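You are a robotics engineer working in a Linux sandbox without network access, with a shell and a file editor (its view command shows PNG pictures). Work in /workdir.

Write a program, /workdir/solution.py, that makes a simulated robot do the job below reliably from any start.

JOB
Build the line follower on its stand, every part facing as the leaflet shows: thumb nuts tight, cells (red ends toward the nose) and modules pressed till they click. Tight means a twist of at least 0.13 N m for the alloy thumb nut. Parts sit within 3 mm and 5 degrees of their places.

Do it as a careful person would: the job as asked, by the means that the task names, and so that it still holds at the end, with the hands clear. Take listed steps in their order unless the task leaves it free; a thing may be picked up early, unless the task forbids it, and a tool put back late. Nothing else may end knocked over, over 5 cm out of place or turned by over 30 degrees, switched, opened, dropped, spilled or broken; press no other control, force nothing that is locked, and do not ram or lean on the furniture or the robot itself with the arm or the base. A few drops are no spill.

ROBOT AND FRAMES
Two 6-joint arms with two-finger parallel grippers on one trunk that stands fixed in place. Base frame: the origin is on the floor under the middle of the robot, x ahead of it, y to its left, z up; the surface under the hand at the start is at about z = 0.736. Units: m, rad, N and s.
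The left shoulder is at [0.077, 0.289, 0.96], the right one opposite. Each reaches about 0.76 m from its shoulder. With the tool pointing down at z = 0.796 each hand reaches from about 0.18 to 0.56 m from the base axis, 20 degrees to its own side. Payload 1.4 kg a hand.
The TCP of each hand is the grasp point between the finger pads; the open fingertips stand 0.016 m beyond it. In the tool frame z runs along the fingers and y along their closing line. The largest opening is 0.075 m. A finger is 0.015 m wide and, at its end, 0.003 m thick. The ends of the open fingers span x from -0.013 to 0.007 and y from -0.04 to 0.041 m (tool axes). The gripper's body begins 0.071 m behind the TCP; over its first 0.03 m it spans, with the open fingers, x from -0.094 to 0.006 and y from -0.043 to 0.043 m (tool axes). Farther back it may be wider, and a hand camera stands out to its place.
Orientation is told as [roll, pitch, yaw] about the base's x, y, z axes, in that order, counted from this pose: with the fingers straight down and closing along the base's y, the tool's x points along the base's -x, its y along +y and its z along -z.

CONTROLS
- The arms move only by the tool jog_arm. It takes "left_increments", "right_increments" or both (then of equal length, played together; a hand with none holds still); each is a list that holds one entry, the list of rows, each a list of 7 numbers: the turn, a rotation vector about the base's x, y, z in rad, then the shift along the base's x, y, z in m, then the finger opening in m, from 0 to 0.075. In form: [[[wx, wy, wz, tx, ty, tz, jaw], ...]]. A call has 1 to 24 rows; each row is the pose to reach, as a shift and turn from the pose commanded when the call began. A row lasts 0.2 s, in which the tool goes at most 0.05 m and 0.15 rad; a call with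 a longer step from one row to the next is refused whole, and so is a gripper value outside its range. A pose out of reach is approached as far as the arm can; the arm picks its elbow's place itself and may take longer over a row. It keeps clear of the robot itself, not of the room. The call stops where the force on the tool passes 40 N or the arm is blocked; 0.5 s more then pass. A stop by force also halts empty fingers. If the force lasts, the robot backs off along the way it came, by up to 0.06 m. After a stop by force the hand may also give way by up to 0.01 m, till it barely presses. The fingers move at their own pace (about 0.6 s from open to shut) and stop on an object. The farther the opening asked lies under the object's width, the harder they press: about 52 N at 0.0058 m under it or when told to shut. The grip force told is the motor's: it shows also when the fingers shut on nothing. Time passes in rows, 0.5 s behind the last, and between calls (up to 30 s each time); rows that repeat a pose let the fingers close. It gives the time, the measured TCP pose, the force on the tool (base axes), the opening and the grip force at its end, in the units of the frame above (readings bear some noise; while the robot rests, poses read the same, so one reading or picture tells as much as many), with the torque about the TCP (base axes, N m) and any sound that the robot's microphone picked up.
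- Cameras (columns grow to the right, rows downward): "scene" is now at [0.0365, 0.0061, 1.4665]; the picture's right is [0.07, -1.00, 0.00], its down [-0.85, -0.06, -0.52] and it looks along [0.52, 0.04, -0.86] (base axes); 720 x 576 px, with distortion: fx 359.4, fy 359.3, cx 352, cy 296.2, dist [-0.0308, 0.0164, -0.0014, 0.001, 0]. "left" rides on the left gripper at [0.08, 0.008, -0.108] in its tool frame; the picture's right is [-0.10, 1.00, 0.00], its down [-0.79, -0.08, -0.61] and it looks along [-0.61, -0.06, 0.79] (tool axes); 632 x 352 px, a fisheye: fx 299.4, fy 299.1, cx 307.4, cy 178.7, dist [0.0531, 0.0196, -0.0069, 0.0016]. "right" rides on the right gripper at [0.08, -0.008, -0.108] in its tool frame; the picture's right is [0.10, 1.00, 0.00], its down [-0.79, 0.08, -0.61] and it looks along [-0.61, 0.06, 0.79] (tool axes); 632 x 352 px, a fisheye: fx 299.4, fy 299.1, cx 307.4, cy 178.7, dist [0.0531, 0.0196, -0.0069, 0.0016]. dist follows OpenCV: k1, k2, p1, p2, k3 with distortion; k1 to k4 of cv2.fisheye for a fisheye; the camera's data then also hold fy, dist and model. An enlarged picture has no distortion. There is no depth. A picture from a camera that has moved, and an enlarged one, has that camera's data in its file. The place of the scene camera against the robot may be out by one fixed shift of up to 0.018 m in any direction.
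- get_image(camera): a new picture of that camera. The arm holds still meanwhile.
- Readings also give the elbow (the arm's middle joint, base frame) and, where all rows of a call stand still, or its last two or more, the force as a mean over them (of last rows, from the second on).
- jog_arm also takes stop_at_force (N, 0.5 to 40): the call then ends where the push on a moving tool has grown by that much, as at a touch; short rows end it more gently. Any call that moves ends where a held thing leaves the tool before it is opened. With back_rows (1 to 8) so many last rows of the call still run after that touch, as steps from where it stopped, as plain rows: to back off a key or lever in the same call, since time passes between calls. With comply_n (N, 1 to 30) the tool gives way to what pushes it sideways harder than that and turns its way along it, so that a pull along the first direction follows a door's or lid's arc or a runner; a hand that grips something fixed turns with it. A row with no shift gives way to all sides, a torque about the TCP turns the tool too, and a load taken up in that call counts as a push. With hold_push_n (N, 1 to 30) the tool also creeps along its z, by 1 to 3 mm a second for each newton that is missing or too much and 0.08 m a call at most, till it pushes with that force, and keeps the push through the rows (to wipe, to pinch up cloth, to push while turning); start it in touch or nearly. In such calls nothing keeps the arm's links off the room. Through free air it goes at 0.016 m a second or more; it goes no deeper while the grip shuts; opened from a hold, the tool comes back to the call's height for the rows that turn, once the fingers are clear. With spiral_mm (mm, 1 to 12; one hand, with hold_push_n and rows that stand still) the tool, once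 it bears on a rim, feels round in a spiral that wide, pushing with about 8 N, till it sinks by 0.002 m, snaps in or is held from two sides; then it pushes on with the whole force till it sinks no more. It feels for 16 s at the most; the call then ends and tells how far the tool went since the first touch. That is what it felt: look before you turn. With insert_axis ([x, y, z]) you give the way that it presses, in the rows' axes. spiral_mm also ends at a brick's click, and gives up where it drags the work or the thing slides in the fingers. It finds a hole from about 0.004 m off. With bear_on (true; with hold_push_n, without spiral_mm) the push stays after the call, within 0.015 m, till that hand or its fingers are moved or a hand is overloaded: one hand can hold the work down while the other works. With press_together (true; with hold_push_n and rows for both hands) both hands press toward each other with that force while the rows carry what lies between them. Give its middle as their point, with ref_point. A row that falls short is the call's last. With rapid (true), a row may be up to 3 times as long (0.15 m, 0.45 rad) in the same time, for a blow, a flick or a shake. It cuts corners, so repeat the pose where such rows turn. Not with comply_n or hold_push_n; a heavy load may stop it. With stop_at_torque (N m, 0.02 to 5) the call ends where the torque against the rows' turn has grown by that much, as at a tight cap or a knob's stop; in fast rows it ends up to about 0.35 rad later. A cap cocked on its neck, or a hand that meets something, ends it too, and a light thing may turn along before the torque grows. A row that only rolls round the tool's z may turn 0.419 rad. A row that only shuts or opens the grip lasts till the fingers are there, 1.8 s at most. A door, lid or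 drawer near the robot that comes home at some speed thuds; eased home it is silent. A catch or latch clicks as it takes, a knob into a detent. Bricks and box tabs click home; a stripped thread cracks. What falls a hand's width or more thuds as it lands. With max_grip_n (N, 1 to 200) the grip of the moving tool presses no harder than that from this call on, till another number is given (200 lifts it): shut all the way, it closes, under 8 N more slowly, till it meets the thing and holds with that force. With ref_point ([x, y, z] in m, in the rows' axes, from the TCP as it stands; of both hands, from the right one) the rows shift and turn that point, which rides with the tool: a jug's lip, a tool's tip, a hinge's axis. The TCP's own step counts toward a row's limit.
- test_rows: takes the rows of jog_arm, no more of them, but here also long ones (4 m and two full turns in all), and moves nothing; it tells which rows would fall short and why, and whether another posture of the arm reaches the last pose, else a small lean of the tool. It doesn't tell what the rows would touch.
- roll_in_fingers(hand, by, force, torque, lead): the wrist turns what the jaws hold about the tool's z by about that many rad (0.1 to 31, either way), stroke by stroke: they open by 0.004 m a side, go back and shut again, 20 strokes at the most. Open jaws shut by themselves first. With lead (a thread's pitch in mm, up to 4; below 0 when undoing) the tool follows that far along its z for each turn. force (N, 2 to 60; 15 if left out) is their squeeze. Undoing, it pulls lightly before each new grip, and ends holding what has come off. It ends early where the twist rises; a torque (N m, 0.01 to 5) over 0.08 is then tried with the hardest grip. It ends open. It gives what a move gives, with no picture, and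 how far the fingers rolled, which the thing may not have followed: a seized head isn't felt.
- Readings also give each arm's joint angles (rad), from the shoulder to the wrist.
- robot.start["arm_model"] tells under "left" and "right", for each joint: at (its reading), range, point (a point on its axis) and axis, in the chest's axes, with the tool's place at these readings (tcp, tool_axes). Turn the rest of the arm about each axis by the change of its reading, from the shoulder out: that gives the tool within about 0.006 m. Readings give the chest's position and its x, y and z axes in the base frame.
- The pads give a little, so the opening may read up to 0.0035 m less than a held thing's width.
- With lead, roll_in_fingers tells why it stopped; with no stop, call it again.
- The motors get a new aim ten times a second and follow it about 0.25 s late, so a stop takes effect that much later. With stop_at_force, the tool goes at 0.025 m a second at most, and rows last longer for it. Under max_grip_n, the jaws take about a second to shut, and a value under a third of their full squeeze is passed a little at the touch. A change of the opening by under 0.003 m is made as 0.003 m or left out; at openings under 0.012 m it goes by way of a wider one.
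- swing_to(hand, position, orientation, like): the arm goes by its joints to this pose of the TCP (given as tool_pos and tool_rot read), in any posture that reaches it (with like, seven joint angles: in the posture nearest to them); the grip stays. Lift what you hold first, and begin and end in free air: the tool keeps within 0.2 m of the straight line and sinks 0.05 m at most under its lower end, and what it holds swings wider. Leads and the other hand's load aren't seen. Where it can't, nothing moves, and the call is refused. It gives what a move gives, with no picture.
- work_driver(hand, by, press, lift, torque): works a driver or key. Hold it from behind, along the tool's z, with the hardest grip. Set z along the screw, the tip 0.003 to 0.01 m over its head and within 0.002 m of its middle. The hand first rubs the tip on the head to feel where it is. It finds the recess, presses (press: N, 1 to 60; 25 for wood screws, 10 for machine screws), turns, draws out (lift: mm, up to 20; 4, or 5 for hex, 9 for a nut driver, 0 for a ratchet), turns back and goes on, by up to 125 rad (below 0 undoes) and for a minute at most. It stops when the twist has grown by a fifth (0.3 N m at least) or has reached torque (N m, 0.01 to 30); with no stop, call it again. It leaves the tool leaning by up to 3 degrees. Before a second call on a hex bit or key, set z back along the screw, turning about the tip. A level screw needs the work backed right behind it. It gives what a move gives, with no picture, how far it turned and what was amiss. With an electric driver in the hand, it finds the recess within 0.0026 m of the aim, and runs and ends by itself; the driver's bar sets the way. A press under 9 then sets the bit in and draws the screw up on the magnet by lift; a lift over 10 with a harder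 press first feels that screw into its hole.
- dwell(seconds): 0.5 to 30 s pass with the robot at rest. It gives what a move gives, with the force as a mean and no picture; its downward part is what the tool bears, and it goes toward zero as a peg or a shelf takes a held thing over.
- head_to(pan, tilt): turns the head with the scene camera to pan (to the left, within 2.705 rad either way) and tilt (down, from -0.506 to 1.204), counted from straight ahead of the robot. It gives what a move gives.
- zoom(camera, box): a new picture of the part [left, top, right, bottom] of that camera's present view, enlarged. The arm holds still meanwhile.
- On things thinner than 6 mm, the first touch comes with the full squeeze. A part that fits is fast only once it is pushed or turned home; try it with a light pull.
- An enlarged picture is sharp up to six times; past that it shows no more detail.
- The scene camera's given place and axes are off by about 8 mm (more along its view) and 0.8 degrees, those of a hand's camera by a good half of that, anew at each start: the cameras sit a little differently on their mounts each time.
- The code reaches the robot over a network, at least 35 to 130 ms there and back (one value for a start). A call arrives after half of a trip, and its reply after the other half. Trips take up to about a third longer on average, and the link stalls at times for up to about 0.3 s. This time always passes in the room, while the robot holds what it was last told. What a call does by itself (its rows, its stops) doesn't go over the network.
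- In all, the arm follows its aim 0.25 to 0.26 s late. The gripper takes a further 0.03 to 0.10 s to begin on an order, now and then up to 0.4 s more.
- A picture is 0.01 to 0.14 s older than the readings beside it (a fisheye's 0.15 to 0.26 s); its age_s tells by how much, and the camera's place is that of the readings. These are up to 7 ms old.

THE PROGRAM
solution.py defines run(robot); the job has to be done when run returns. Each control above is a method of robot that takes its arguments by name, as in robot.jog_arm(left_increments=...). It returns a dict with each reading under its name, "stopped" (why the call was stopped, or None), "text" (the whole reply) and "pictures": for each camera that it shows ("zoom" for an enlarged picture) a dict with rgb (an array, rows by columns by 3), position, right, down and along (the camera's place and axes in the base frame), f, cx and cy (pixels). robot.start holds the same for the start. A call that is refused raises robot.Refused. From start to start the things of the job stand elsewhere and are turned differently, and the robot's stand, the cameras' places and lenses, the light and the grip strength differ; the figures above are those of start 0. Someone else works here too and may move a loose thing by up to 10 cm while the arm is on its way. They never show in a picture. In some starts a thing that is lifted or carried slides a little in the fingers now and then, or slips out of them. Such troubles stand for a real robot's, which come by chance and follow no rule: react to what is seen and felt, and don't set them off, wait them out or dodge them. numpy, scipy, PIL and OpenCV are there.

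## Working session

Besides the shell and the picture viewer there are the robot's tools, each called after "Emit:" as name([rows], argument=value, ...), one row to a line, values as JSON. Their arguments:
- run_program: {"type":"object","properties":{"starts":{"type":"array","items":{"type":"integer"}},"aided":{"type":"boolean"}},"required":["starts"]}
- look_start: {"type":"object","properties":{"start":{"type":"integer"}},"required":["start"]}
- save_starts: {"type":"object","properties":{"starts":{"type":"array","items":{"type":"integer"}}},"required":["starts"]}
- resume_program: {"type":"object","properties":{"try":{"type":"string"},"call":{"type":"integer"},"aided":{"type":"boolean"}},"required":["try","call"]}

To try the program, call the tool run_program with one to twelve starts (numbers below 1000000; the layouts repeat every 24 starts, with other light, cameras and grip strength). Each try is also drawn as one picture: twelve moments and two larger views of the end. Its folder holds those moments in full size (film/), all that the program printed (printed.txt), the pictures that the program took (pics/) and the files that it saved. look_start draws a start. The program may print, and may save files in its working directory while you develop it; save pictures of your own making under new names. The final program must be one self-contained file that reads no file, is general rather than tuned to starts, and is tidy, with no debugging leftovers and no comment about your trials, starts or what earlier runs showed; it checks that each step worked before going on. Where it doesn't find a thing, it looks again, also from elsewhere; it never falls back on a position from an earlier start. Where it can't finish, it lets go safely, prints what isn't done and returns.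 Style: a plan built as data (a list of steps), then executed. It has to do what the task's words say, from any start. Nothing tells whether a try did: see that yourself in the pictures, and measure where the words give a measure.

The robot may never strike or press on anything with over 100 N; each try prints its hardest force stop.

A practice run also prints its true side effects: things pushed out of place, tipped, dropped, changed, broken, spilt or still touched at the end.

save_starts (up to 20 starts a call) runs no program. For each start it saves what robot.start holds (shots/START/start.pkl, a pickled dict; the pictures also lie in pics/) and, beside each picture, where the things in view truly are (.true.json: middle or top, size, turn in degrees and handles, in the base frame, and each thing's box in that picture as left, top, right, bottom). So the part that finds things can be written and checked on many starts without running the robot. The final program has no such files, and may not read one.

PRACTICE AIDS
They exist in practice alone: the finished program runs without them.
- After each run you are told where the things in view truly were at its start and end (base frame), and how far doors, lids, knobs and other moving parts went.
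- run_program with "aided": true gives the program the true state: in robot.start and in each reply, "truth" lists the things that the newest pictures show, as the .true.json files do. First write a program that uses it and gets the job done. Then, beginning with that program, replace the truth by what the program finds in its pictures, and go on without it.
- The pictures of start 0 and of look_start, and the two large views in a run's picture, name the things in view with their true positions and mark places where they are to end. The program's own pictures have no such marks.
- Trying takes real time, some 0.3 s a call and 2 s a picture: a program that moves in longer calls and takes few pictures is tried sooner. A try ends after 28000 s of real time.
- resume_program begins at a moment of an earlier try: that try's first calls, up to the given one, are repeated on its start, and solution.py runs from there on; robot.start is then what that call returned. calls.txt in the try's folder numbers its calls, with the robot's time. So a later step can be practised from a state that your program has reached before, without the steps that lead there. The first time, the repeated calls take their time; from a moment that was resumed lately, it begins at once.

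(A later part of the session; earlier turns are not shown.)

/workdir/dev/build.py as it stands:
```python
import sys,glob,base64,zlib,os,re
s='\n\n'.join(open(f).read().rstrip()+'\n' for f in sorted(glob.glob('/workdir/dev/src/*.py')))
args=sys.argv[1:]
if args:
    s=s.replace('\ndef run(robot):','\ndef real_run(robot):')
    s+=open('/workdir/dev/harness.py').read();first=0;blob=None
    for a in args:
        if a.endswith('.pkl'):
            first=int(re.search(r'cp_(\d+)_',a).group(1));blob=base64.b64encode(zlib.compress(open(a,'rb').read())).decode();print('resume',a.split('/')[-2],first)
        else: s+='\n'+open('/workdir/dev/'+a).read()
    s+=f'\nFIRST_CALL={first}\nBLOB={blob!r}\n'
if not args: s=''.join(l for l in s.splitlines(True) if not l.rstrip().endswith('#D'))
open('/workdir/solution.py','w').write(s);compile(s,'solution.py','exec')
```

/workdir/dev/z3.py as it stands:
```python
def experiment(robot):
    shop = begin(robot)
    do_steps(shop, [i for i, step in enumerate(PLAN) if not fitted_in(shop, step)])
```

```bash
cd /workdir/dev; cat src/e_arm.py src/k_handle.py
```

```text
# ----------------------------------------------------------------------------
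# An arm: its kinematics, its calibration from pictures and its moves
# ----------------------------------------------------------------------------

TOOL_DOWN = np.diag([-1.0, 1, -1])
LINKS = np.array([[0, 0, 0], [20, 0, 0], [0, 0, 264], [245, 0, 60], [74, 0, 0], [0, 0, 0]]) * MM
JOINT_AXES, JOINT_SIGNS = (2, 1, 1, 1, 2, 0), (1, 1, 1, 1, -1, 1)
WRIST_TO_TOOL = frame(rot_y(np.pi / 2), (0.1663, 0, -0.044))
JOINT_LOW = np.array([-1.6, -1.5, -1.05, -1.5, -1.5, -2.03])
JOINT_HIGH = np.array([1.6, 2.0, 1.4, 1.5, 1.5, 2.03])
READ_ZEROS = np.array([0, 0, 90, 0, 90, 0]) * DEG
LINK_MASSES = np.array([0.15, 1.14, 0.69, 0.46, 0.37, 0.9])
LINK_MIDDLES = np.array([[0, 0, 0], [0, 0, 130], [125, 0, 55], [50, 0, 0], [10, 0, 0], [70, 0, -20]]) * MM
MOTOR_STIFFNESS = np.array([80.0, 80, 80, 10, 10, 10])
FLEX = np.array([0.03, 0.056, 0.035, 0.05, 0.055, 0.04])
ROWS_LATE = np.repeat([0.3, 0.75], 3)
AIM_NOISE = np.repeat([0.0017, 0.5 * MM], 3)
GEAR_PLAY = np.array([2.7, 0, 0, 0, 0.7, 0.9]) * 1e-3
OPEN = 0.075


class Trouble(Exception):
    """A step did not go as planned."""


def link_frames(q):
    """The frames of the six links for joint angles (..., 6), from the arm's foot."""
    frames = [np.eye(4)]
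    for k in range(6):
        frames.append(frames[-1] @ frame(rot_axis(JOINT_AXES[k], JOINT_SIGNS[k] * q[..., k]), LINKS[k]))
    return np.stack(frames[1:], axis=-3)


def forward(q):
    return link_frames(q)[..., 5, :, :] @ WRIST_TO_TOOL


def backward(T):
    """Joint angles for tool poses (..., 4, 4); the elbow is held straight where a pose is too far."""
    wrist = T @ inverse(WRIST_TO_TOOL)
    x, y, z = np.moveaxis(wrist[..., :3, 3], -1, 0)
    swing = np.arctan2(y, x)
    hand = rot_z(-swing) @ wrist[..., :3, :3]
    lean = -np.arcsin(np.clip(hand[..., 1, 0], -1, 1))
    pitch = np.arctan2(-hand[..., 2, 0], hand[..., 0, 0])
    rest = rot_z(lean) @ rot_y(-pitch) @ hand
    out, up = np.hypot(x, y) - LINKS[1, 0] - LINKS[4, 0] * np.cos(pitch), z + LINKS[4, 0] * np.sin(pitch)
    upper, fore = LINKS[2, 2], norm(LINKS[3])
    bend = np.arccos(np.clip((out ** 2 + up ** 2 - upper ** 2 - fore ** 2) / (2 * upper * fore), -1, 1))
    shoulder = np.arctan2(out, up) - np.arctan2(fore * np.sin(bend), upper + fore * np.cos(bend))
    elbow = bend - np.arctan2(LINKS[3, 0], LINKS[3, 2])
    return np.stack([swing, shoulder, elbow, pitch - shoulder - elbow, lean,
                     np.arctan2(rest[..., 2, 1], rest[..., 1, 1])], axis=-1)


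def joint_lines(q):
    frames = link_frames(q)
    axes = np.stack([JOINT_SIGNS[k] * frames[..., k, :3, JOINT_AXES[k]] for k in range(6)], axis=-2)
    return frames, axes, frames[..., :3, 3]


def jacobian(q, point):
    """The twist about a point of the hand (rows) for a turn of each joint (columns)."""
    _, axes, origins = joint_lines(q)
    return np.swapaxes(np.concatenate([axes, np.cross(axes, point[..., None, :] - origins)], axis=-1), -1, -2)


def gravity_torques(q):
    frames, axes, origins = joint_lines(q)
    middles = (frames[..., :3, :3] @ LINK_MIDDLES[:, :, None])[..., 0] + origins
    carried = np.cumsum(LINK_MASSES[::-1])[::-1, None]
    moments = np.flip(np.cumsum(np.flip(middles * LINK_MASSES[:, None], -2), axis=-2), -2) - carried * origins
    return np.sum(np.cross(moments, [0, 0, -9.81]) * axes, axis=-1)


def aim_scatter(q):
    """How far the aim of each motor strays from what is asked."""
    return np.minimum(np.linalg.norm(np.linalg.pinv(jacobian(q, forward(q)[:3, 3])) * AIM_NOISE, axis=1), 0.012)


def read_pose(reply, hand):
    turn = Rotation.from_euler("xyz", reply[hand + "_tool_rot"]).as_matrix()
    return frame(turn @ TOOL_DOWN, reply[hand + "_tool_pos"])


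def camera_pose(picture):
    left, _, right = np.linalg.svd(np.c_[picture["right"], picture["down"], picture["along"]])
    return frame(left @ right, picture["position"])


class Calibration:
    """Where a hand truly is, in the board's frame, at given motor readings.

    The unknowns are the pose of the arm's foot, offsets of the joints, their give under
    gravity and the seat of the tool. What the newest picture adds is trusted near where it was taken.
    """

    SPREAD = np.r_[0.01, 0.01, 0.03, 0.02, 0.02, 0.02, 0.02, 0.05, 0.07, 0.1, 0.04, 0.05,
                   1e-4, 0.002, 0.004, 0.015, 0.015, 0.01, 0.01, 0.01, 0.01, 0.0015, 0.0015, 0.0015]
    UNEXPLAINED = np.r_[0.002, 0.002, 0.002, 0.0008, 0.0008, 0.0006]

    def __init__(self, foot):
        self.first_foot = foot
        self.sightings = []
        self.covariance = np.diag(self.SPREAD ** 2)
        self.latest = (np.zeros(6), np.zeros(6))
        self.adopt(np.zeros(24))

    def adopt(self, values):
        self.values = values
        self.foot = moved(self.first_foot, values[:6])
        self.seat = moved(np.eye(4), values[18:])

    def slack(self, q):
        return self.values[6:12] + self.values[12:18] * gravity_torques(q)

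    def modelled(self, q):
        return self.foot @ forward(q + self.slack(q)) @ self.seat

    def local(self, q):
        where, residual = self.latest
        return residual * np.exp(-np.sum((q - where) ** 2) / 0.4 ** 2)

    def pose(self, q):
        return moved(self.modelled(q), self.local(q))

    def rough_joints(self, T):
        true = backward(inverse(self.foot) @ T @ inverse(self.seat))
        return true - self.slack(true - self.values[6:12])

    def joints(self, T):
        q = self.rough_joints(T)
        for _ in range(2):
            true = backward(inverse(self.foot) @ moved(T, -self.local(q)) @ inverse(self.seat))
            q = true - self.slack(q)
        return q

    def jacobian(self, q, point):
        J = jacobian(q + self.slack(q), apply(inverse(self.foot), point))
        return np.kron(np.eye(2), self.foot[:3, :3]) @ J

    def slopes(self, q):
        """The twist of the tool for a change of each unknown."""
        T = self.modelled(q)
        J = self.jacobian(q, T[:3, 3])
        return np.c_[carry_twist(self.foot[:3, 3], T[:3, 3]), J, J * gravity_torques(q), np.kron(np.eye(2), T[:3, :3])]

    def doubt(self, q):
        """The covariance of the tool's pose."""
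        slopes = self.slopes(q)
        return slopes @ self.covariance @ slopes.T + np.diag(self.UNEXPLAINED ** 2)

    def learn(self, q, pose, covariance):
        self.sightings = [s for s in self.sightings if norm(s[0] - q) > 0.08][-39:]
        self.sightings.append((q, pose, np.linalg.inv(covariance + np.diag(self.UNEXPLAINED ** 2))))
        for _ in range(3 if len(self.sightings) < 4 else 1):
            normal, pull = np.diag(self.SPREAD ** -2), -self.values / self.SPREAD ** 2
            for where, seen, weight in self.sightings:
                slopes, miss = self.slopes(where), difference(seen, self.modelled(where))
                weight = weight / max(1.0, miss @ weight @ miss / 25) ** (len(self.sightings) > 5)
                normal += slopes.T @ weight @ slopes
                pull += slopes.T @ weight @ miss
            self.covariance = np.linalg.inv(normal)
            self.adopt(self.values + self.covariance @ pull)
        self.latest = (q, difference(pose, self.modelled(q)))


class Friction:
    """How far each motor's aim has to lead its joint: against its turning and, as a sag, either way.

    Both have a fixed part and a part that grows with the load.
    """

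    SPREAD = np.array([0.0025, 0.025, 0.035, 0.002])

    def __init__(self):
        self.values = np.c_[np.array([5.5, 6, 5.5, 9, 10, 10]) * 1e-3, np.full(6, 0.145), np.full(6, 0.035), np.zeros(6)]
        self.covariance = np.tile(np.diag(self.SPREAD ** 2), (6, 1, 1))

    @staticmethod
    def terms(q, direction, load=0.0):
        torque = gravity_torques(q) / MOTOR_STIFFNESS
        return np.stack(np.broadcast_arrays(direction, direction * np.abs(load - torque), -torque, 1), axis=-1)

    def lead(self, q, direction, load=0.0):
        return np.sum(self.terms(q, direction, load) * self.values, axis=-1)

    def learn(self, q, direction, short):
        """Take in by how much the joints that had a direction fell short."""
        terms = self.terms(q, direction) * np.abs(direction)[:, None]
        self.covariance += 0.06 * (np.diag(self.SPREAD ** 2) - self.covariance)
        linked = np.einsum("jab,jb->ja", self.covariance, terms)
        gain = linked / (np.sum(linked * terms, axis=1) + aim_scatter(q) ** 2)[:, None]
        self.covariance -= gain[:, :, None] * linked[:, None]
        self.values = np.clip(self.values + gain * np.clip(short, -0.008, 0.008)[:, None],
                              [0, 0.05, -0.15, -0.02], [0.02, 0.25, 0.2, 0.02])


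class Arm:
    """Moves are planned in joint angles; each joint's aim leads it by its friction and its play."""

    def __init__(self, robot, hand, board):
        self.robot, self.hand = robot, hand
        self.side = 1 if hand == "left" else -1
        self.stand = shift(0.06, 0.3 * self.side, 0.96)
        self.calibration = Calibration(inverse(board) @ self.stand)
        self.friction, self.weight = Friction(), 0.0
        self.jaw, self.clicks = OPEN, 0
        self.q = self.aim = self.motors = backward(inverse(self.stand) @ read_pose(robot.start, hand))
        self.take(robot.start)

    def take_pose(self, reading, angles=None):
        """Blend the readings of tool and joints; the links follow the motors once the gears' give and play are used up."""
        tool = inverse(self.stand) @ reading
        motors = backward(tool)
        J = jacobian(motors, tool[:3, 3]) * np.repeat([1, 7], 3)[:, None]
        signs = np.where(np.equal(JOINT_AXES, 1), 1, -self.side)
        told, trust = (self.motors, 0.05) if angles is None else ((np.delete(angles, 2) - READ_ZEROS) * signs, 1)
        self.motors = motors + np.linalg.solve(J.T @ J + trust * np.eye(6), trust * (told - motors))
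        driven = self.motors - FLEX * (self.aim - self.motors)
        self.q = np.clip(self.q, driven - GEAR_PLAY, driven + GEAR_PLAY)

    def take(self, reply):
        """Take in the readings of a reply."""
        if reply.get("stopped"):
            self.aim = backward(inverse(self.stand) @ read_pose(reply, self.hand))
        self.gap, self.angles = reply[self.hand + "_finger_gap"], list(reply[self.hand + "_joint angles"])
        self.take_pose(read_pose(reply, self.hand), self.angles)
        self.listen(reply)
        self.twist, self.rested = reply[self.hand + "_wrist_torque"][2], False
        self.force, self.reply = self.calibration.foot[:3, :3] @ reply[self.hand + "_ft_force"], {k: v for k, v in reply.items() if k != 'pictures'}  #D

    def listen(self, reply):
        sounds = " ".join(line for line in reply.get("text", "").splitlines() if "heard" in line)
        self.clicks += sounds.count("snap") + sounds.count("click")
        if sounds or reply.get('stopped'): say('SOUND', sounds, reply.get('stopped'))  #D

    @property
    def pose(self):
        return self.calibration.pose(self.q)

    def joints(self, T):
        return self.calibration.joints(T)

    def aim_for(self, q, direction, load=0.0):
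        """The aims that bring the joints to these angles from a direction, or let them rest there."""
        carrying = self.weight * jacobian(q, forward(q)[..., :3, 3])[..., 5, :] / MOTOR_STIFFNESS
        return q + direction * GEAR_PLAY + self.friction.lead(q, direction, load) + carrying + load

    def send(self, aims, jaws=None, **options):
        """Play joint aims, one a row, with more rows put in where a step is too long."""
        jaws = [self.jaw] * len(aims) if jaws is None else jaws
        limit = np.array([0.14, 0.046]) * (3 if options.get("rapid") else 1)
        rows, last = [], self.aim
        for aim, jaw in zip(aims, jaws):
            count = 1
            while True:
                steps = np.linspace(last, aim, count + 1)
                poses = forward(steps)
                if np.all(np.linalg.norm(difference(poses[1:], poses[:-1]).reshape(-1, 2, 3), axis=2) < limit):
                    break
                count += 1
            rows += [(step, jaw) for step in steps[1:]]
            last = aim
        for first in range(0, len(rows), 24):
            batch = rows[first:first + 24]
            start = forward(self.aim)
            increments = [[*difference(forward(aim), start).tolist(), float(jaw)] for aim, jaw in batch]
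            reply = self.robot.jog_arm(**{self.hand + "_increments": [increments]}, **options)
            if "out of reach" in reply["text"]:
                reply["stopped"] = reply["stopped"] or "out of reach"
            self.aim, self.jaw = batch[-1]
            self.take(reply)
            if reply["stopped"]:
                self.swing(self.aim)
                break
        return reply

    def swing(self, aim):
        """Set the aim outright, to one near by: after a stop of either hand, this makes the aim known again."""
        pose = self.stand @ forward(aim)
        turn = Rotation.from_matrix(pose[:3, :3] @ TOOL_DOWN).as_euler("xyz")
        try:
            reply = self.robot.swing_to(hand=self.hand, position=pose[:3, 3].tolist(), orientation=turn.tolist(), like=self.angles)
        except self.robot.Refused:
            say('SWING REFUSED', traceback.format_exc()[-300:])  #D
            reply = self.robot.jog_arm(**{self.hand + "_increments": [[[*difference(forward(aim), forward(self.aim)).tolist(), self.jaw]] * 2]}, rapid=True)
        self.aim = aim
        self.take(reply)

    def aims_along(self, start, path):
        """Aims for a path and for a last row at its end, led by as much as the damped joints lag; also the directions."""
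        steps = np.diff(np.vstack([start, path, path[-1]]), axis=0)
        directions = np.clip(steps[:-1] / 1e-3, -1, 1)
        aims = self.aim_for(np.array(path), directions)
        return [*(aims + ROWS_LATE * (steps[:-1] + steps[1:]) / 2), aims[-1]], directions

    def follow(self, path, **options):
        """Lead the joints through a path of joint angles, one a row, and learn their friction."""
        start = self.q
        aims, directions = self.aims_along(start, path)
        reply = self.send(aims, **options)
        if not reply["stopped"]:
            steady = (np.abs(directions[-2:].mean(0)) == 1) & (np.abs(path[-1] - start) > 0.005)
            slow = len(path) > 2 and np.abs(path[-1] - path[-3]).max() < 0.04
            self.friction.learn(self.q, directions[-1] * steady * slow, path[-1] - self.q)
        return reply

    def line(self, T, step=0.02):
        """Joint angles along the straight way to a pose."""
        start = self.pose
        twist = difference(T, start)
        count = int(max(norm(twist[3:]) / step, norm(twist[:3]) / 0.12)) + 1
        return [self.joints(between(start, T, (k + 1) / count)) for k in range(count)]

    def approach(self, T):
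        """Go straight to a pose, ever more slowly."""
        start = self.pose
        length = max(norm(T[:3, 3] - start[:3, 3]), 0.002)
        left = [gap / length for gap in (0.06, 0.045, 0.03, 0.018, 0.009, 0.004, 0.0015, 0) if gap < 0.85 * length]
        return self.follow([self.joints(between(T, start, share)) for share in left])

    def nudge(self, miss, point, gauge):
        """Make up a small twist about a point with those joints that do it most surely."""
        J, miss, scatter = gauge @ self.calibration.jacobian(self.q, point), gauge @ miss, aim_scatter(self.q)
        best = (np.inf, np.zeros(6))
        for chosen in list(itertools.product((0, 1), repeat=6))[1:]:
            used = J * chosen
            turn = np.linalg.solve(used.T @ used + np.eye(6) / 0.05 ** 2, used.T @ miss)
            cost = np.sum((used @ turn - miss) ** 2) + 0.5 * np.sum((used * scatter) ** 2)
            best = min(best, (cost, turn), key=lambda item: item[0])
        start, direction = self.q, np.sign(best[1])
        meant = start + np.clip(best[1], -0.05, 0.05) - 0.3 * direction * scatter
        self.send([self.aim_for(meant, direction)] * 3)
        self.friction.learn(self.q, direction, meant - self.q)
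        say('    nudge', best[1] / MM, (self.q - start) / MM)  #D

    def settle(self, T, point, gauge, tries=4):
        """Nudge the tool to a pose; the gauge turns a twist about a point into multiples of what is allowed."""
        for _ in range(tries):
            miss = twist_of(T @ inverse(self.pose), point)
            if np.abs(gauge @ miss).max() < 1:
                break
            self.nudge(miss, point, gauge)

    def loaded(self, q, point, wrench):
        """What is to be added to the aims so that the tool bears on a point with this torque and force."""
        return self.calibration.jacobian(q, point).T @ wrench / MOTOR_STIFFNESS

    def bear_down(self, point, forces):
        """Press down on a point with each of these forces for a row; the motors also have to wind up their gears."""
        loads = np.outer(forces, self.loaded(self.q, point, np.r_[0, 0, 0, -UP]))
        return self.send(list(self.aim_for(self.q, np.clip(loads / 0.03, -1, 1), loads) + FLEX * loads))

    def grip(self, opening):
        """Move the fingers and let the joints rest."""
        return self.send([self.aim_for(self.q, np.zeros(6))] * 2, [opening] * 2)
# ----------------------------------------------------------------------------
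# Picking up and putting down
# ----------------------------------------------------------------------------

SQUEEZE = 0.008
HOVER = 0.03


def backed(tool, distance):
    """A pose of the tool, drawn back in the plane of its fingers and as steeply as may be."""
    closing = tool[:3, 1]
    return shift(*(distance * unit(UP - closing * closing[2]))) @ tool


def nearest_likeness(kind, pose, reference):
    """Of the poses in which a part looks the same, the one that is turned least from another."""
    likenesses = pose @ SYMMETRIES[kind]
    return likenesses[np.argmax(np.sum(likenesses[:, :3, :3] * reference[:3, :3], axis=(1, 2)))]


def see_held(shop, hand, view):
    """Find how a part sits in the fingers; it may have slid or turned between the pads."""
    tool, solid = view.pose @ inverse(hand.mount), hand.held.solid
    others = shop.landmarks() + shop.clutter() + [(gripper(hand.gap), tool)]
    axes, pivot = np.kron(np.eye(2), tool[:3, :3]), apply(tool, np.array([0, 0, 0.012]))

    def fitted(expected, start, spread, reaches):
        prior = axes @ stiffness(np.array([1, 3 * spread, 1]) * DEG, np.array([1.5 * spread, 0.5, 0.4 * spread]) * MM) @ axes.T
        fit = fit_edges([view], [(solid, expected)], others, pivot, 4 * prior, reaches, start @ inverse(expected), 4)
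        return fit, fit.motion @ expected

    fit, pose = fitted(tool @ hand.first_hold, tool @ hand.hold, 1, (16, 8, 4, 3))
    if fit.match < min(0.6, hand.match - 0.1):
        guesses = []
        for angle in np.array([0, -10, 10, -22, 22, -36, 36]) * DEG:
            turned = turn_about(rot(tool[:3, 1] * angle), pivot) @ tool @ hand.hold
            for score, turn in search_shift(view, [(solid, turned)], others, 0.1 * view.f):
                guesses.append((score * (1 - 0.4 * abs(angle)), shift(*(apply(turn, pivot) - pivot)) @ turned))
        starts = [guess for _, guess in sorted(guesses, key=lambda guess: -guess[0])[:3]]
        ray = unit(pivot - view.pose[:3, 3])
        starts = [shift(*(depth * MM * ray)) @ start for start in starts for depth in (0, 7, -7)]
        slid = max([(fit, pose)] + [fitted(start, start, 5, (14, 7, 4, 3)) for start in starts], key=lambda item: item[0].worth)
        say('  slide search', fit.match, fit.worth, slid[0].match, slid[0].worth, fmt(axes.T @ twist_of(slid[1] @ inverse(pose), pivot)))  #D
        if slid[0].match > fit.match + 0.1:
            fit, pose = slid
            hand.first_hold = inverse(tool) @ pose
    say('  held', fit.match, fmt(axes.T @ twist_of(pose @ inverse(tool @ hand.hold), pivot)))  #D
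    hand.hold, hand.match = inverse(tool) @ pose, fit.match
    snap('held', view, shop.landmarks() + hand.bodies(tool), shop.clutter())  #D
    if 0 < fit.match < 0.3:
        raise Trouble(f"the {hand.held.kind} does not show in the fingers")


def inspect(shop, hand, width=0.0):
    """Look at a held part and at what is round it."""
    solid = hand.held.solid
    width = max(width, 0.13, norm(solid.high - solid.low) + 0.03)
    see_held(shop, hand, shop.look(hand, apply(hand.load, solid.middle), width))


def close_on(shop, part, start):
    """From above a part, bring the fingers round it and shut them."""
    hand, grip, width = start.hand, start.grip, start.width
    tool = part.pose @ grip
    hand.approach(tool)
    say('  at grip', fmt(difference(hand.pose, tool)))  #D
    hand.settle(tool, apply(tool, np.array([0, 0, 0.014])), np.diag(1 / np.r_[[min(0.03, 0.5 * MM / width)] * 3, MM, MM, 0.8 * MM]))
    miss = inverse(hand.pose) @ tool
    say('  settled', fmt(difference(hand.pose, tool)), hand.force)  #D
    if norm(miss[:3, 3]) > 0.004:
        raise Trouble(f"the fingers do not get round the {part.kind}")
    hand.grip(max(width - SQUEEZE, 0))
    say('  gripped', hand.gap / MM, 'of', width / MM, hand.reply[hand.hand + '_grasp_force'])  #D
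    if not width - 0.0042 < hand.gap < width + 0.001 + 0.02 * abs(start.skew):
        raise Trouble(f"the fingers have missed the {part.kind}")
    in_plane = difference(inverse(hand.pose) @ tool, np.eye(4)) * [0, 1, 0, 1, 0, 1]
    hand.hold = hand.first_hold = moved(np.eye(4), in_plane) @ inverse(grip)
    hand.held, hand.width, hand.weight, hand.match = part, width, WEIGHTS.get(part.kind, 0.0), 1.0
    part.on_rest = part.on_chassis = False
    shop.parts.remove(part)


def pick_up(shop, journey):
    """Take the part of a journey from where it lies; gives the hand that holds it."""
    part = journey.part
    for _ in range(3):
        start, expected = journey.start(), part.pose
        hand, skew = start.hand, inverse(expected) @ turn_about(rot_z(start.skew), part.middle) @ expected
        grip, hand.jaw = skew @ start.grip, start.opening
        shop.travel(hand, hand.joints(backed(expected @ grip, HOVER)))
        check_on(shop, hand, part)
        part.pose = nearest_likeness(part.kind, part.pose, expected)
        change = difference(part.pose @ grip, expected @ grip)
        say('  found off by', fmt(change))  #D
        if norm(change[3:]) < 0.005 and norm(change[:3]) < 9 * DEG:
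            part.pose = part.pose @ skew
            close_on(shop, part, start)
            hand.follow(hand.line(backed(hand.pose, HOVER), 0.011))
            inspect(shop, hand)
            return hand
    raise Trouble(f"the {part.kind} is never where it was seen")


def let_go(shop, hand, opening):
    """Open the fingers, so that the part belongs to the bench again."""
    part = hand.give_up()
    shop.parts.append(part)
    hand.grip(opening)
    return part


def withdraw(hand):
    hand.follow(hand.line(backed(hand.pose, 0.024), 0.009))


def put_down(shop, hand, pose, opening):
    kind, terrain = hand.held.kind, shop.terrain()
    shop.travel(hand, hand.joints(shift(z=0.02) @ pose @ inverse(hand.hold)))
    inspect(shop, hand, 0.3)
    tool = pose @ inverse(hand.hold)
    fingers = apply(tool, opened(FINGERTIPS, [hand.width, opening]).reshape(-1, 3))
    tool = shift(z=max(0.0, -terrain.clearance(fingers))) @ tool
    hand.approach(tool)
    say('  put down', fmt(difference(hand.load, pose)), hand.force)  #D
    part = let_go(shop, hand, opening)
    part.pose = lying(kind, settled(kind, pose[:3, :3]), part.middle, terrain)
    withdraw(hand)
```

```bash
cd /workdir/dev; cat src/l_fit.py src/m_nut.py src/n_plan.py; cat harness.py
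```

```text
# ----------------------------------------------------------------------------
# Fitting a held part to its seat
# ----------------------------------------------------------------------------

ABOVE_GATE = 3.2 * MM
FEELING = np.array([(0, 0), (1, 0), (-1, 0), (0, 1), (0, -1)]) * 0.5 * MM


@dataclass(frozen=True)
class Gate:
    """A narrow place on a part's way down (mm and degrees): how high above the seat it is, how far
    the part may be off there along x and y and turned about each axis, and how far aside it is best led."""
    height: float
    play: tuple
    turns: tuple
    aside: tuple = (0, 0)

    def gauge(self, slant):
        """What counts is how far a part is from the slanted line along which it will be dipped."""
        skew = np.eye(6)
        skew[3:5, 5] = -slant[:2]
        return skew / np.r_[np.radians(self.turns), np.multiply([*self.play, 2.0], MM)][:, None]


def height_over(hand, goal):
    middle = hand.held.solid.middle
    return apply(hand.load, middle)[2] - apply(goal, middle)[2]


def watch(shop, hand):
    """Look at the held part near its seat, where there is no room to make up for a big slide."""
    hold = hand.hold
    inspect(shop, hand)
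    slide = difference(hand.hold, hold)
    if norm(slide[:3]) > 6 * DEG or norm(slide[3:]) > 4 * MM:
        raise Trouble(f"the {hand.held.kind} has slid in the fingers")


def line_up(shop, hand, target, point, gauge):
    """Bring the held part to a pose: roughly at first, and finely once the camera has seen it close by."""
    for _ in range(3):
        hand.settle(target @ inverse(hand.hold), point, gauge / 3, 2)
        watch(shop, hand)
        miss = twist_of(target @ inverse(hand.load), point)
        say('  line up', fmt(miss), gauge @ miss)  #D
        if norm(miss[3:]) < 5 * MM:
            break
    hand.settle(target @ inverse(hand.hold), point, gauge, 8)
    say('  lined  ', gauge @ twist_of(target @ inverse(hand.load), point))  #D


def rub(hand, target, point, gate, width):
    """Let a part that bears lightly on a rim wander round a pose below it, so that it can drop in."""
    angles = np.arange(1, 15) * np.pi / 3.5
    sizes = width * np.minimum(1, np.linspace(4, 0.5, len(angles)))
    twists = [np.r_[0, 0, 0.5 * gate.turns[2] * DEG * np.sin(1.5 * angle), MM * np.cos(angle), MM * np.sin(angle), 0] for angle in angles]
    path = [hand.joints(motion(size * twist, point) @ target @ inverse(hand.hold)) for size, twist in zip(sizes, twists)]
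    hand.send(hand.aims_along(hand.q, [*path, hand.joints(target @ inverse(hand.hold))])[0])


def pass_gate(shop, hand, goal, gate, floor):
    """The part is dipped in by the shoulder alone: with all other joints at rest its way is known best."""
    way = shift(*gate.aside * np.full(2, MM)) @ goal
    height = gate.height * MM
    point = apply(way, hand.held.solid.middle * [1, 1, 0]) + height * UP
    depth = min(height - floor + 0.5 * MM, 4.5 * MM)
    for toward, across in FEELING:
        if height_over(hand, goal) < height - 0.4 * depth:
            return
        sight = unit((point - hand.camera[:3, 3]) * [1, 1, 0])
        swing = hand.calibration.jacobian(hand.q, point)[3:, 1]
        offset = toward * sight + across * np.cross(UP, sight)
        start = shift(*(offset + height * UP + ABOVE_GATE * swing / swing[2])) @ way
        if height_over(hand, start) < -2 * MM:
            hand.follow(hand.line(shift(z=MM - height_over(hand, start)) @ hand.pose, 0.002))
        elif height_over(hand, start) > 2.5 * MM:
            hand.approach(start @ inverse(hand.hold))
        line_up(shop, hand, start, point, gate.gauge(swing / swing[2]))
        fall = height_over(hand, goal) - height
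        dipped = [hand.q + np.eye(6)[1] * sink / -swing[2] for sink in fall + depth * np.array([0, 0.45, 1, 1])]
        hand.send(list(hand.aim_for(np.array(dipped), np.eye(6)[1])))
        say('  dipped', fmt(difference(hand.load, goal)), 'gate', gate.height, hand.force)  #D
        if height_over(hand, goal) > height - 0.75 * depth:
            watch(shop, hand)
            say('  seen  ', fmt(difference(hand.load, goal)))  #D
        for width in (1.5, 3):
            if height_over(hand, goal) > height - 0.4 * depth:
                rub(hand, shift(z=height - depth) @ way, point, gate, width)
                watch(shop, hand)
                say('  rubbed', fmt(difference(hand.load, goal)))  #D
    if height_over(hand, goal) > height - 0.4 * depth:
        raise Trouble(f"the {hand.held.kind} does not go into its seat")


def press_home(shop, hand, goal, gate):
    """Press harder and harder until the part clicks, and then once more, as its seat may have a second catch."""
    for force in (19, 26, 30, 32, 32):
        clicked = hand.clicks
        hand.bear_down(apply(hand.load, hand.held.solid.middle), force * np.array([0.3, 0.6, 0.85, 1, 1, 1, 0.6, 0.25, 0]))
        say('  pressed', force, hand.clicks, fmt(difference(hand.load, goal)), hand.force)  #D
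        if clicked:
            return
        if not hand.clicks:
            watch(shop, hand)
            miss = difference(hand.load, goal)
            say('  seen  ', fmt(miss))  #D
            if norm(miss[3:5]) > 1.5 * MM or norm(miss[:3]) > 4 * DEG:
                hand.follow(hand.line(shift(z=gate.height * MM + ABOVE_GATE - miss[5]) @ hand.pose, 0.002))
                pass_gate(shop, hand, goal, gate, 0)
    if not hand.clicks:
        raise Trouble(f"the {hand.held.kind} does not click")


def insert(shop, hand, goal, gates):
    """Lead the held part down through its gates until it rests."""
    margin = 0.014 + 2 * np.sqrt(hand.calibration.doubt(hand.joints(goal @ inverse(hand.hold)))[5, 5])
    above = shift(*gates[0].aside * np.full(2, MM), gates[0].height * MM + margin) @ goal
    shop.travel(hand, hand.joints(above @ inverse(hand.hold)))
    inspect(shop, hand, 0.2)
    hand.clicks = 0
    for gate, floor in zip(gates, [gate.height * MM + ABOVE_GATE for gate in gates[1:]] + [0]):
        pass_gate(shop, hand, goal, gate, floor)
    if height_over(hand, goal) > 1.5 * MM:
        hand.approach(shift(z=-0.5 * MM) @ goal @ inverse(hand.hold))
    say('  down', fmt(difference(hand.load, goal)), hand.force)  #D
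# ----------------------------------------------------------------------------
# Screwing a thumb nut down
# ----------------------------------------------------------------------------

PITCH = 0.8 * MM
THREAD = 6 * PITCH
TIGHT = 0.15
WRIST_DRAG = 0.07
PUSH = 1.5
LIGHT_SQUEEZE = 0.0032


class Spanner:
    """A hand's postures round a nut, ordered so that going through them turns it clockwise.

    A slight lean is best, as the wrist can then make the strokes while the arm stays nearly still.
    """

    STEP = 2 * np.pi / len(SYMMETRIES["thumb nut"])
    CENTRED = np.diag(1 / np.r_[np.radians([2, 2, 8]), 2.2 * MM, 2.2 * MM, 2.2 * MM])

    def __init__(self, shop, nut, seat):
        self.shop, self.nut, self.seat = shop, nut, seat
        grips, terrain, choices = grips_of(nut.kind, 5), shop.terrain(nut), []
        for hand in shop.hands:
            costs, openings = holds(hand, tools_at(nut.kind, seat, grips), grips, terrain, rise=THREAD)
            for k in np.flatnonzero(np.isfinite(costs).sum(0) > 3):
                q = hand.calibration.rough_joints(seat @ SYMMETRIES[nut.kind] @ grips.poses[k])
                for possible, run in itertools.groupby(np.argsort(q[:, 5]), lambda turn: np.isfinite(costs[turn, k])):
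                    run = list(run)
                    if possible and len(run) > 3:
                        cost = ((60 + 100 * np.ptp(q[run, :3], axis=0).sum()) / (len(run) - 1) + 2 * grips.costs[k]
                                + costs[run, k].mean() + (hand is not shop.working))
                        choices.append((cost, hand, SYMMETRIES[nut.kind][run[0]] @ grips.poses[k], grips.widths[k],
                                        openings[run, k].min(), q[run]))
        if not choices:
            raise Trouble("there is no room to turn the thumb nut")
        _, self.hand, self.grip, self.width, opening, q = min(choices, key=lambda choice: choice[0])
        self.open, self.shut = min(opening, self.width + 0.012), self.width - LIGHT_SQUEEZE
        self.last, self.middle = len(q) - 1, np.argmin(np.abs(q[:, 5]))
        self.at, self.pace = self.middle, min(1.45, 0.17 / np.abs(np.diff(q[:, :5], axis=0)).max())
        self.q = q  #D
        say('spanner', self.hand.hand, len(q), self.middle, 'pace', self.pace, 'along', self.grip[:3, 2], 'tip', apply(self.grip, np.array([0, 0, .016])) / MM, self.open / MM)  #D

    def tool(self, place):
        return shift(z=self.nut.thread) @ self.seat @ frame(rot_z(-place * self.STEP)) @ self.grip

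    def sweep(self, end, pace, push=0.0):
        """Aims that lead from the present place of the stroke to another, with a gentle start and finish."""
        hand, rows = self.hand, np.arange(1, int(abs(end - self.at) / pace + 1.2 * pace) + 2)
        speeds = np.minimum(pace, 0.5 * np.minimum(rows, rows[::-1]))
        places = self.at + (end - self.at) * np.cumsum(speeds) / speeds.sum()
        start, *path = (hand.joints(self.tool(place)) for place in (self.at, *places))
        wrench = np.r_[0, 0, 0, -push * UP]
        return [aim + hand.loaded(q, self.nut.middle, wrench) for aim, q in zip(hand.aims_along(start, path)[0], [*path, path[-1]])]

    def note_place(self):
        turn = self.hand.pose[:3, :3] @ self.tool(self.last / 2)[:3, :3].T
        self.at = self.last / 2 - rot_vector(turn)[2] / self.STEP

    def go_back(self, start):
        """Ease off, open, go back and see that the fingers stand round the nut."""
        hand, back = self.hand, self.sweep(start, self.pace)
        rest = hand.aim_for(hand.q, np.zeros(6))
        if hand.send([rest, rest, *back], [hand.jaw] + [self.open] * (len(back) + 1), rapid=True)["stopped"]:
            raise Trouble("the hand is held up at the thumb nut")
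        self.off = fmt(difference(hand.pose, self.tool(start)))[3:]  #D
        hand.settle(self.tool(start), self.nut.middle, self.CENTRED, 3)
        self.note_place()

    def turn(self, end, pace, **options):
        """Shut the fingers and turn the nut; tells whether the turn was stopped."""
        hand, start = self.hand, self.at
        shutting = [hand.aim_for(hand.q, np.zeros(6))] * (hand.jaw != self.shut)
        aims = shutting + self.sweep(end, pace, PUSH)
        stopped = hand.send(aims, [self.shut] * len(aims), **options)["stopped"]
        self.note_place()
        say('  stroke', self.off, start, self.at, self.nut.thread / MM, 'gap', hand.gap / MM, hand.reply[hand.hand + '_grasp_force'], 'twist', hand.twist, fmt(difference(hand.pose, self.tool(self.at)))[[0, 1, 3, 4, 5]])  #D
        if hand.gap < max(self.shut + 0.0008, self.width - 0.005):
            raise Trouble("the fingers have lost the thumb nut")
        self.nut.thread = max(0.0, self.nut.thread - (self.at - start) * self.STEP / (2 * np.pi) * PITCH)
        return stopped

    def resists(self):
        """With a new grip, where the wrist reads truest, try short turns: a tight nut holds the hand back."""
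        self.go_back(max(0, min(self.middle, self.last - 1)))
        twists = []
        for step in (0.3, 0.3, 0.3):
            self.turn(self.at + step, 0.5)
            twists.append(self.hand.twist - WRIST_DRAG)
        self.hand.grip(self.shut)
        return max(twists) > TIGHT

    def tighten(self):
        """Run the nut down briskly with a light grip, then with a hard one and a feel for its stop,
        until it has twice withstood the twist of a tight one."""
        hand, nut = self.hand, self.nut
        hand.jaw = self.open
        self.shop.travel(hand, hand.joints(shift(z=0.018) @ self.tool(self.at)))
        if not locate(self.shop, hand, nut, [shift(z=nut.thread) @ self.seat]):
            lose(self.shop, nut)
            raise Trouble("the thumb nut is not on its stud")
        hand.approach(self.tool(self.at))
        while nut.thread > 0.2 * PITCH:
            self.go_back(0)
            self.turn(min(self.last, (nut.thread / PITCH - 0.08) * 2 * np.pi / self.STEP), self.pace, rapid=True)
        self.shut = self.width - SQUEEZE
        for _ in range(int(7 * 2 * np.pi / self.STEP / self.last)):
            self.go_back(0)
            stopped = self.turn(self.last, 0.5, stop_at_torque=0.16)
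            if (stopped or hand.twist > TIGHT + WRIST_DRAG) and self.resists() and self.resists():
                hand.grip(self.open)
                withdraw(hand)
                return hand
        raise Trouble("the thumb nut does not get tight")
# ----------------------------------------------------------------------------
# The plan, in the order of the leaflet, and its execution
# ----------------------------------------------------------------------------


@dataclass(frozen=True)
class Step:
    """A part, its seat (mm and degrees) on the chassis or on an earlier step's part, the gates on its way and how it is made fast."""
    name: str
    kind: str
    base: "Step | None"
    seat: tuple
    gates: tuple
    fastening: str = "none"


NEAR_BED, FAR_BED = ((Gate(26, (2, 1.5), (2, 2, 2), (0, 3 * side)), Gate(7.5, (0.8, 0.5), (1, 3, 1), (0, -0.2 * side)))
                     for side in SIDES)
BAR_POSTS = (Gate(17.2, (0.6, 0.6), (1.5, 1.5, 1.5)), Gate(6, (0.6, 1), (1.5, 1.5, 1.5)))
STUD = (Gate(6.5, (0.55, 0.55), (2, 2, 3)),)
CELL_HOLDER = (Gate(15, (0.6, 1.5), (4, 1.5, 1.5), (-0.7, 0)), Gate(9, (0.4, 0.9), (4, 1, 1), (0.2, 0)))
TWO_STUDS = (Gate(14, (0.7, 0.7), (1.5, 0.8, 0.45)),)
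SOCKET = (Gate(3.5, (0.45, 0.7), (1.2, 1.2, 1.2), (0, 0.6)),)

DECK = Step("upper deck", "deck", None, (12, 0, 54, 0), TWO_STUDS)
PLAN = [
    Step("near drive unit", "drive unit", None, (114, -8.4, 36.5, 0), NEAR_BED),
    Step("far drive unit", "drive unit", None, (114, 8.4, 36.5, 180), FAR_BED),
    Step("clamp bar", "clamp bar", None, (114, 0, 48.8, 0), BAR_POSTS),
    Step("nut on the clamp bar", "thumb nut", None, (114, 0, 54.8, 0), STUD, "screw"),
    Step("far cell", "cell", None, (12.25, 17.5, 35, 0), CELL_HOLDER, "click"),
    Step("near cell", "cell", None, (12.25, -17.5, 35, 0), CELL_HOLDER, "click"),
    DECK,
    Step("front nut on the deck", "thumb nut", None, (-48, 0, 57, 0), STUD, "screw"),
    Step("rear nut on the deck", "thumb nut", None, (72, 0, 57, 0), STUD, "screw"),
    Step("buzzer", "buzzer", DECK, (-31, 0, 5.5, 0), SOCKET, "click"),
    Step("driver", "driver", DECK, (-2, 0, 5.5, 0), SOCKET, "click"),
    Step("controller", "controller", DECK, (29, 0, 5.5, 0), SOCKET, "click"),
    Step("range sensor", "range sensor", None, (-78.1, 0, 26.5, 0), SOCKET, "click"),
    Step("far line sensor", "line sensor", None, (-114.1, 29, 26.5, 0), SOCKET, "click"),
    Step("near line sensor", "line sensor", None, (-114.1, -29, 26.5, 0), SOCKET, "click"),
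]
TRIES = 8


def fitted_in(shop, step):
    return next((part for part in shop.parts if part.fitted == step.name), None)


def seat_of(shop, step):
    seat = frame(rot_z(step.seat[3] * DEG), np.array(step.seat[:3]) * MM)
    if step.base is None:
        return seat
    base = fitted_in(shop, step.base)
    return (base.pose if base else seat_of(shop, step.base)) @ seat


def bring_forward(shop):
    """Parts that the growing robot would put out of reach are first laid in front of it."""
    for part in [part for part in shop.parts if not part.on_rest and part.middle[1] > 0]:
        last = max(k for k, step in enumerate(PLAN) if step.kind == part.kind)
        now, later = (Journey(shop, part, seat_of(shop, PLAN[last])) for _ in range(2))
        later.terrain = Terrain([(SOLIDS[step.kind], seat_of(shop, step)) for step in PLAN[:last]], now.terrain)
        if abs(part.middle[0]) < 0.22 and not later.any_start().cost < now.any_start().cost + 1:
            hand = pick_up(shop, now)
            pose, _, opening = now.next_stop(hand, aside=True)
            put_down(shop, hand, pose, opening)


def fetch(shop, step, seat):
    """Take up a part for a seat, with stops for a new grip if need be; gives the hand, the part's pose in the seat and the opening there."""
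    journeys = [Journey(shop, part, seat) for part in shop.parts if part.kind == step.kind and not part.fitted]
    if not journeys:
        raise Trouble(f"no {step.kind} is to be found")
    journey = min(journeys, key=lambda journey: (not journey.part.on_chassis, journey.best_start().cost))
    for _ in range(6):
        hand = pick_up(shop, journey)
        pose, arrived, opening = journey.next_stop(hand)
        if arrived:
            return hand, pose, opening
        put_down(shop, hand, pose, opening)
    raise Trouble(f"the {step.kind} cannot be turned the right way up")


def sits(shop, hand, part, pose):
    """Whether a part is seen in its seat, from where the hand is or else from two other places."""
    cameras = []
    for turn in range(3):
        if turn:
            hand, q = shop.viewpoint(part.middle, 0.19, shop.hands, 0.5, cameras)
            shop.travel(hand, q)
        cameras.append(hand.camera[:3, 3])
        if locate(shop, hand, part, [pose, part.pose]):
            miss = twist_of(part.pose @ inverse(nearest_likeness(part.kind, pose, part.pose)), part.middle)
            if norm(miss[3:]) < 2.8 * MM and norm(miss[:3]) < 4.8 * DEG:
                return True
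    return False


def carry_out(shop, step):
    """Bring a part to its seat, make it fast and see that it sits."""
    seat, part = seat_of(shop, step), fitted_in(shop, step)
    if part is None:
        hand, pose, opening = fetch(shop, step, seat)
        checkpoint('held', shop)  #D
        hand.held.thread = THREAD * (step.fastening == "screw")
        pose = shift(z=hand.held.thread) @ pose
        insert(shop, hand, pose, step.gates)
        if step.fastening == "click":
            press_home(shop, hand, pose, step.gates[-1])
        part = let_go(shop, hand, opening)
        part.on_chassis = True
        withdraw(hand)
        if not sits(shop, hand, part, pose):
            if step.fastening != "click":
                raise Trouble(f"the {step.kind} does not sit right")
            print(f"The {step.name} has clicked, but is not seen to sit right.")
            part.pose = pose
        part.fitted = step.name
    if step.fastening == "screw" and not sits(shop, Spanner(shop, part, seat).tighten(), part, nearest_likeness(part.kind, seat, part.pose)):
        raise Trouble("the thumb nut is not all the way down")


def recover(shop):
    """After a trouble, get both hands empty and clear."""
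    for hand in shop.hands:
        if hand.held and hand.empty:
            lose(shop, hand.give_up())
        elif hand.held:
            pose, _, opening = Journey(shop, hand.held, hand.load).next_stop(hand, aside=True)
            put_down(shop, hand, pose, opening)
        elif hand.gap > hand.jaw + 0.002:
            hand.grip(min(hand.gap + 0.008, OPEN))
        way = shop.way_up(hand, hand.q, shop.terrain())[1:]
        if way and hand is shop.working:
            hand.follow(way)


def attempt(shop, action):
    """Try an action again and again, with things put in order after each trouble; gives the last trouble if all fail."""
    trouble = None
    for _ in range(TRIES):
        try:
            if trouble:
                recover(shop)
                search(shop)
            return action(shop)
        except (Trouble, shop.robot.Refused, ValueError) as error:
            say('TROUBLE', error if isinstance(error, Trouble) else traceback.format_exc()[-700:], show=True)  #D
            trouble = error
    return trouble


def learn_mounts(shop):
    for hand in shop.hands:
        hand.learn_mount()


def find_parts(shop):
    search(shop, [(hand, np.array([-x * hand.side, y, 0])) for hand in shop.hands[::-1]
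                  for x, y in ((0.12, -0.08), (0.38, -0.12), (0.25, 0.07))])


def stand_clear(shop):
    recover(shop)
    for hand in sorted(shop.hands, key=lambda hand: hand is not shop.working):
        shop.travel(hand, shop.folded(hand))


def run(robot):
    shop, steps = Workshop(robot), list(PLAN)
    trouble = attempt(shop, learn_mounts) or attempt(shop, find_parts)
    checkpoint('ready', shop)  #D
    if not trouble:
        attempt(shop, bring_forward)
    while steps and not trouble:
        say('=== STEP', len(PLAN) - len(steps), steps[0].name)  #D
        trouble = attempt(shop, partial(carry_out, step=steps[0]))
        checkpoint(f'after{len(PLAN) - len(steps)}', shop)  #D
        steps = steps if trouble else steps[1:]
    if steps:
        print(f"Stopped because {trouble}. Not done: {', '.join(step.name for step in steps)}.")
    if attempt(shop, stand_clear):
        print("Not done: the hands could not be drawn back.")

# ---- dev harness ----
import pickle, time, traceback, base64, zlib
np.set_printoptions(precision=2, suppress=True, linewidth=200)
KINDS = {'drive unit': 'drive unit', 'clamp bar': 'clamp bar', 'upper deck': 'deck', 'lithium cell': 'cell', 'line sensor': 'line sensor',
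         'alloy thumb nut': 'thumb nut', 'controller board': 'controller', 'driver module': 'driver', 'buzzer module': 'buzzer', 'range sensor': 'range sensor', 'robot chassis': 'chassis', 'robot board': 'chassis'}
class Rec:
    def __init__(s, robot):
        s.robot = robot; s.start = robot.start; s.Refused = robot.Refused; s.log = []; s.truth = robot.start.get('truth', []); s.calls = 0; s.npic = 0; s.t = 0; s.add('start', {}, robot.start)
    def add(s, n, k, r):
        e = {a: b for a, b in r.items() if a != 'pictures'}
        e['pictures'] = {c: {a: b for a, b in p.items() if a != 'rgb'} for c, p in r.get('pictures', {}).items()}
        s.log.append((n, k, e, time.time())); s.t = r.get('time', s.t)
        if r.get('truth'): s.truth = r['truth']
    def __getattr__(s, n):
        if n.startswith('__'): raise AttributeError(n)
        def f(**k):
            r = getattr(s.robot, n)(**k); s.calls += 1; s.add(n, k, r)
            return r
        return f
LOG = open('log.txt', 'w'); SHOTS = []
def say(*a, show=False):
    line = ' '.join(str(np.round(x, 2)) if isinstance(x, (float, np.ndarray, np.floating)) else str(x) for x in a)
    LOG.write(f'[{REC.calls} {REC.t:.0f}s] ' + line + '\n'); LOG.flush()
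    if show: print(line)
def fmt(d): return np.r_[d[:3] / DEG, d[3:] / MM]
def true_board(truth):
    dk = [x for x in truth if x['name'] == 'upper deck'][0]; bar = [x for x in truth if x['name'] == 'clamp bar'][0]
    a = np.array(dk['centre']); v = a - bar['centre']; R = rot_z(np.arctan2(v[1], v[0]) - np.radians(7.28)); return frame(R, a - R @ [.2712, .065, .0165])
def snap(tag, view, bodies, others=()):
    with open('snaps.pkl', 'ab') as f: f.write(dumps((REC.calls, tag, view.pose, list(bodies), list(others))))
def keep(hand, reply):
    p = dict(reply['pictures']['zoom']); p['rgb'] = cv2.imencode('.jpg', np.ascontiguousarray(p['rgb'][:, :, ::-1]), [1, 96, cv2.IMWRITE_JPEG_SAMPLING_FACTOR, cv2.IMWRITE_JPEG_SAMPLING_FACTOR_444])[1]
    open(f'v{REC.calls:04d}.pkl', 'wb').write(dumps((SHOP, hand, p)))
def dumps(state):
    import io
    class P(pickle.Pickler):
        def persistent_id(s, o):
            if o is REC: return 'robot'
            if isinstance(o, Terrain): return 'terrain'
            if isinstance(o, Solid):
                for k, v in dict(SOLIDS, CHASSIS=CHASSIS, BENCH=BENCH, WALLS=WALLS, PLINTH=PLINTH).items():
                    if o is v: return k
                return float(2 * (abs(o.corners[0, 1]) - FINGER[0][3] * MM))
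    f = io.BytesIO(); P(f).dump(state); return f.getvalue()
def loads(f):
    class U(pickle.Unpickler):
        def persistent_load(s, k): return gripper(k) if isinstance(k, float) else globals().get('REC') if k == 'robot' else None if k == 'terrain' else SOLIDS.get(k) or globals()[k]
        def find_class(s, m, n): return globals()[n] if n in globals() and isinstance(globals()[n], type) and not m.startswith('numpy') else super().find_class(m, n)
    return U(f).load()
def checkpoint(name, state): open(f'cp_{REC.calls:04d}_{name}.pkl', 'wb').write(dumps(state))
def restore(blob):
    import io
    shop = loads(io.BytesIO(zlib.decompress(base64.b64decode(blob)))); shop.ground = Terrain(shop.fixtures + shop.room); globals()['SHOP'] = shop
    return shop
def run(robot):
    global REC
    REC = Rec(robot); REC.calls = FIRST_CALL
    import sys, types
    me = sys.modules.setdefault(__name__, types.ModuleType(__name__))
    for k, v in list(globals().items()):
        if isinstance(v, type) and not hasattr(me, k): setattr(me, k, v)
    t0 = time.time()
    try: experiment(REC)
    except Exception: print(traceback.format_exc()[-1200:]); LOG.write(traceback.format_exc())
    print('calls', REC.calls, 'sim', round(REC.t), 'real', round(time.time() - t0))
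    pickle.dump(REC.log, open('log.pkl', 'wb')); LOG.close()
```

```bash
cd /workdir/dev; python build.py z2.py z3.py ../runs/038_start22/cp_0137_after1.pkl
```

```text
resume 038_start22 137
```

Emit:
resume_program(try="038_start22", call=137, aided=true)

```text
start 22: the program ran to its end; ended at 359 s after 87 calls; force stops 0; side effects: none; picture: runs/039_start22/film.png
truly, at the start (base frame, m): drive unit middle [0.503, 0.325, 0.786], turned -83.0 degrees; drive unit middle [0.515, 0.226, 0.786], turned -83.0 degrees; clamp bar middle [0.457, 0.397, 0.768], turned -83.0 degrees; upper deck middle [0.622, -0.253, 0.77], turned -83.0 degrees; lithium cell middle [0.378, 0.373, 0.763], turned 111.0 degrees; line sensor middle [0.471, -0.175, 0.761], turned -83.0 degrees; lithium cell middle [0.428, 0.207, 0.763], turned -83.0 degrees; line sensor middle [0.497, -0.472, 0.749], turned 124.0 degrees; alloy thumb nut middle [0.659, -0.065, 0.759], turned -131.0 degrees; alloy thumb nut middle [0.711, -0.223, 0.759], turned 149.0 degrees; alloy thumb nut middle [0.325, -0.032, 0.747], turned 124.0 degrees; controller board middle [0.569, -0.452, 0.748], turned -53.0 degrees; driver module middle [0.413, -0.065, 0.763], turned 1.0 degrees; buzzer module middle [0.679, -0.393, 0.763], turned -94.0 degrees; range sensor middle [0.382, -0.203, 0.75], turned -119.0 degrees; robot chassis middle [0.524, 0.008, 0.791], turned -83.0 degrees
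truly, at the end (base frame, m): drive unit middle [0.579, -0.101, 0.79], turned 97.0 degrees; drive unit middle [0.498, -0.11, 0.79], turned -83.0 degrees; clamp bar middle [0.538, -0.105, 0.805], turned -83.0 degrees; upper deck middle [0.622, -0.253, 0.77], turned -83.0 degrees; lithium cell middle [0.379, 0.374, 0.763], turned 111.0 degrees; line sensor middle [0.471, -0.175, 0.761], turned -83.0 degrees; lithium cell middle [0.428, 0.207, 0.763], turned -83.0 degrees; line sensor middle [0.497, -0.472, 0.749], turned 124.0 degrees; alloy thumb nut middle [0.336, -0.084, 0.747], turned -122.0 degrees; alloy thumb nut middle [0.711, -0.223, 0.759], turned 149.0 degrees; alloy thumb nut middle [0.538, -0.105, 0.819], turned -148.0 degrees; controller board middle [0.569, -0.452, 0.748], turned -53.0 degrees; driver module middle [0.413, -0.065, 0.763], turned 1.0 degrees; buzzer module middle [0.679, -0.393, 0.763], turned -94.0 degrees; range sensor middle [0.382, -0.203, 0.75], turned -119.0 degrees; robot chassis middle [0.524, 0.008, 0.791], turned -83.0 degrees
2747, in experiment
    do_steps(shop, [i for i, step in enumerate(PLAN) if not fitted_in(shop, step)])
    ~~~~~~~~^^^^^^^^^^^^^^^^^^^^^^^^^^^^^^^^^^^^^^^^^^^^^^^^^^^^^^^^^^^^^^^^^^^^^^^
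  File "solution.py", line 2727, in do_steps
    if attempt(shop, partial(carry_out, step=step)):
       ~~~~~~~^^^^^^^^^^^^^^^^^^^^^^^^^^^^^^^^^^^^^
  File "solution.py", line 2609, in attempt
    return action(shop)
  File "solution.py", line 2582, in carry_out
    if step.fastening == "screw" and not sits(shop, Spanner(shop, part, seat).tighten(), part, nearest_likeness(part.kind, seat, part.pose)):
                                                    ~~~~~~~~~~~~~~~~~~~~~~~~~~~~~~~~~^^
  File "solution.py", line 2451, in tighten
    self.turn(min(self.last, (nut.thread / PITCH - 0.08) * 2 * np.pi / self.STEP), self.pace, rapid=True)
    ~~~~~~~~~^^^^^^^^^^^^^^^^^^^^^^^^^^^^^^^^^^^^^^^^^^^^^^^^^^^^^^^^^^^^^^^^^^^^^^^^^^^^^^^^^^^^^^^^^^^^
  File "solution.py", line 2419, in turn
    shutting = [hand.aim_for(hand.q, np.zeros(6))] * (hand.jaw != self.shut)
               ~~~~~~~~~~~~~~~~~~~~~~~~~~~~~~~~~~~~^~~~~~~~~~~~~~~~~~~~~~~~~
TypeError: can't multiply sequence by non-int of type 'numpy.bool'

calls 224 sim 359 real 161
```

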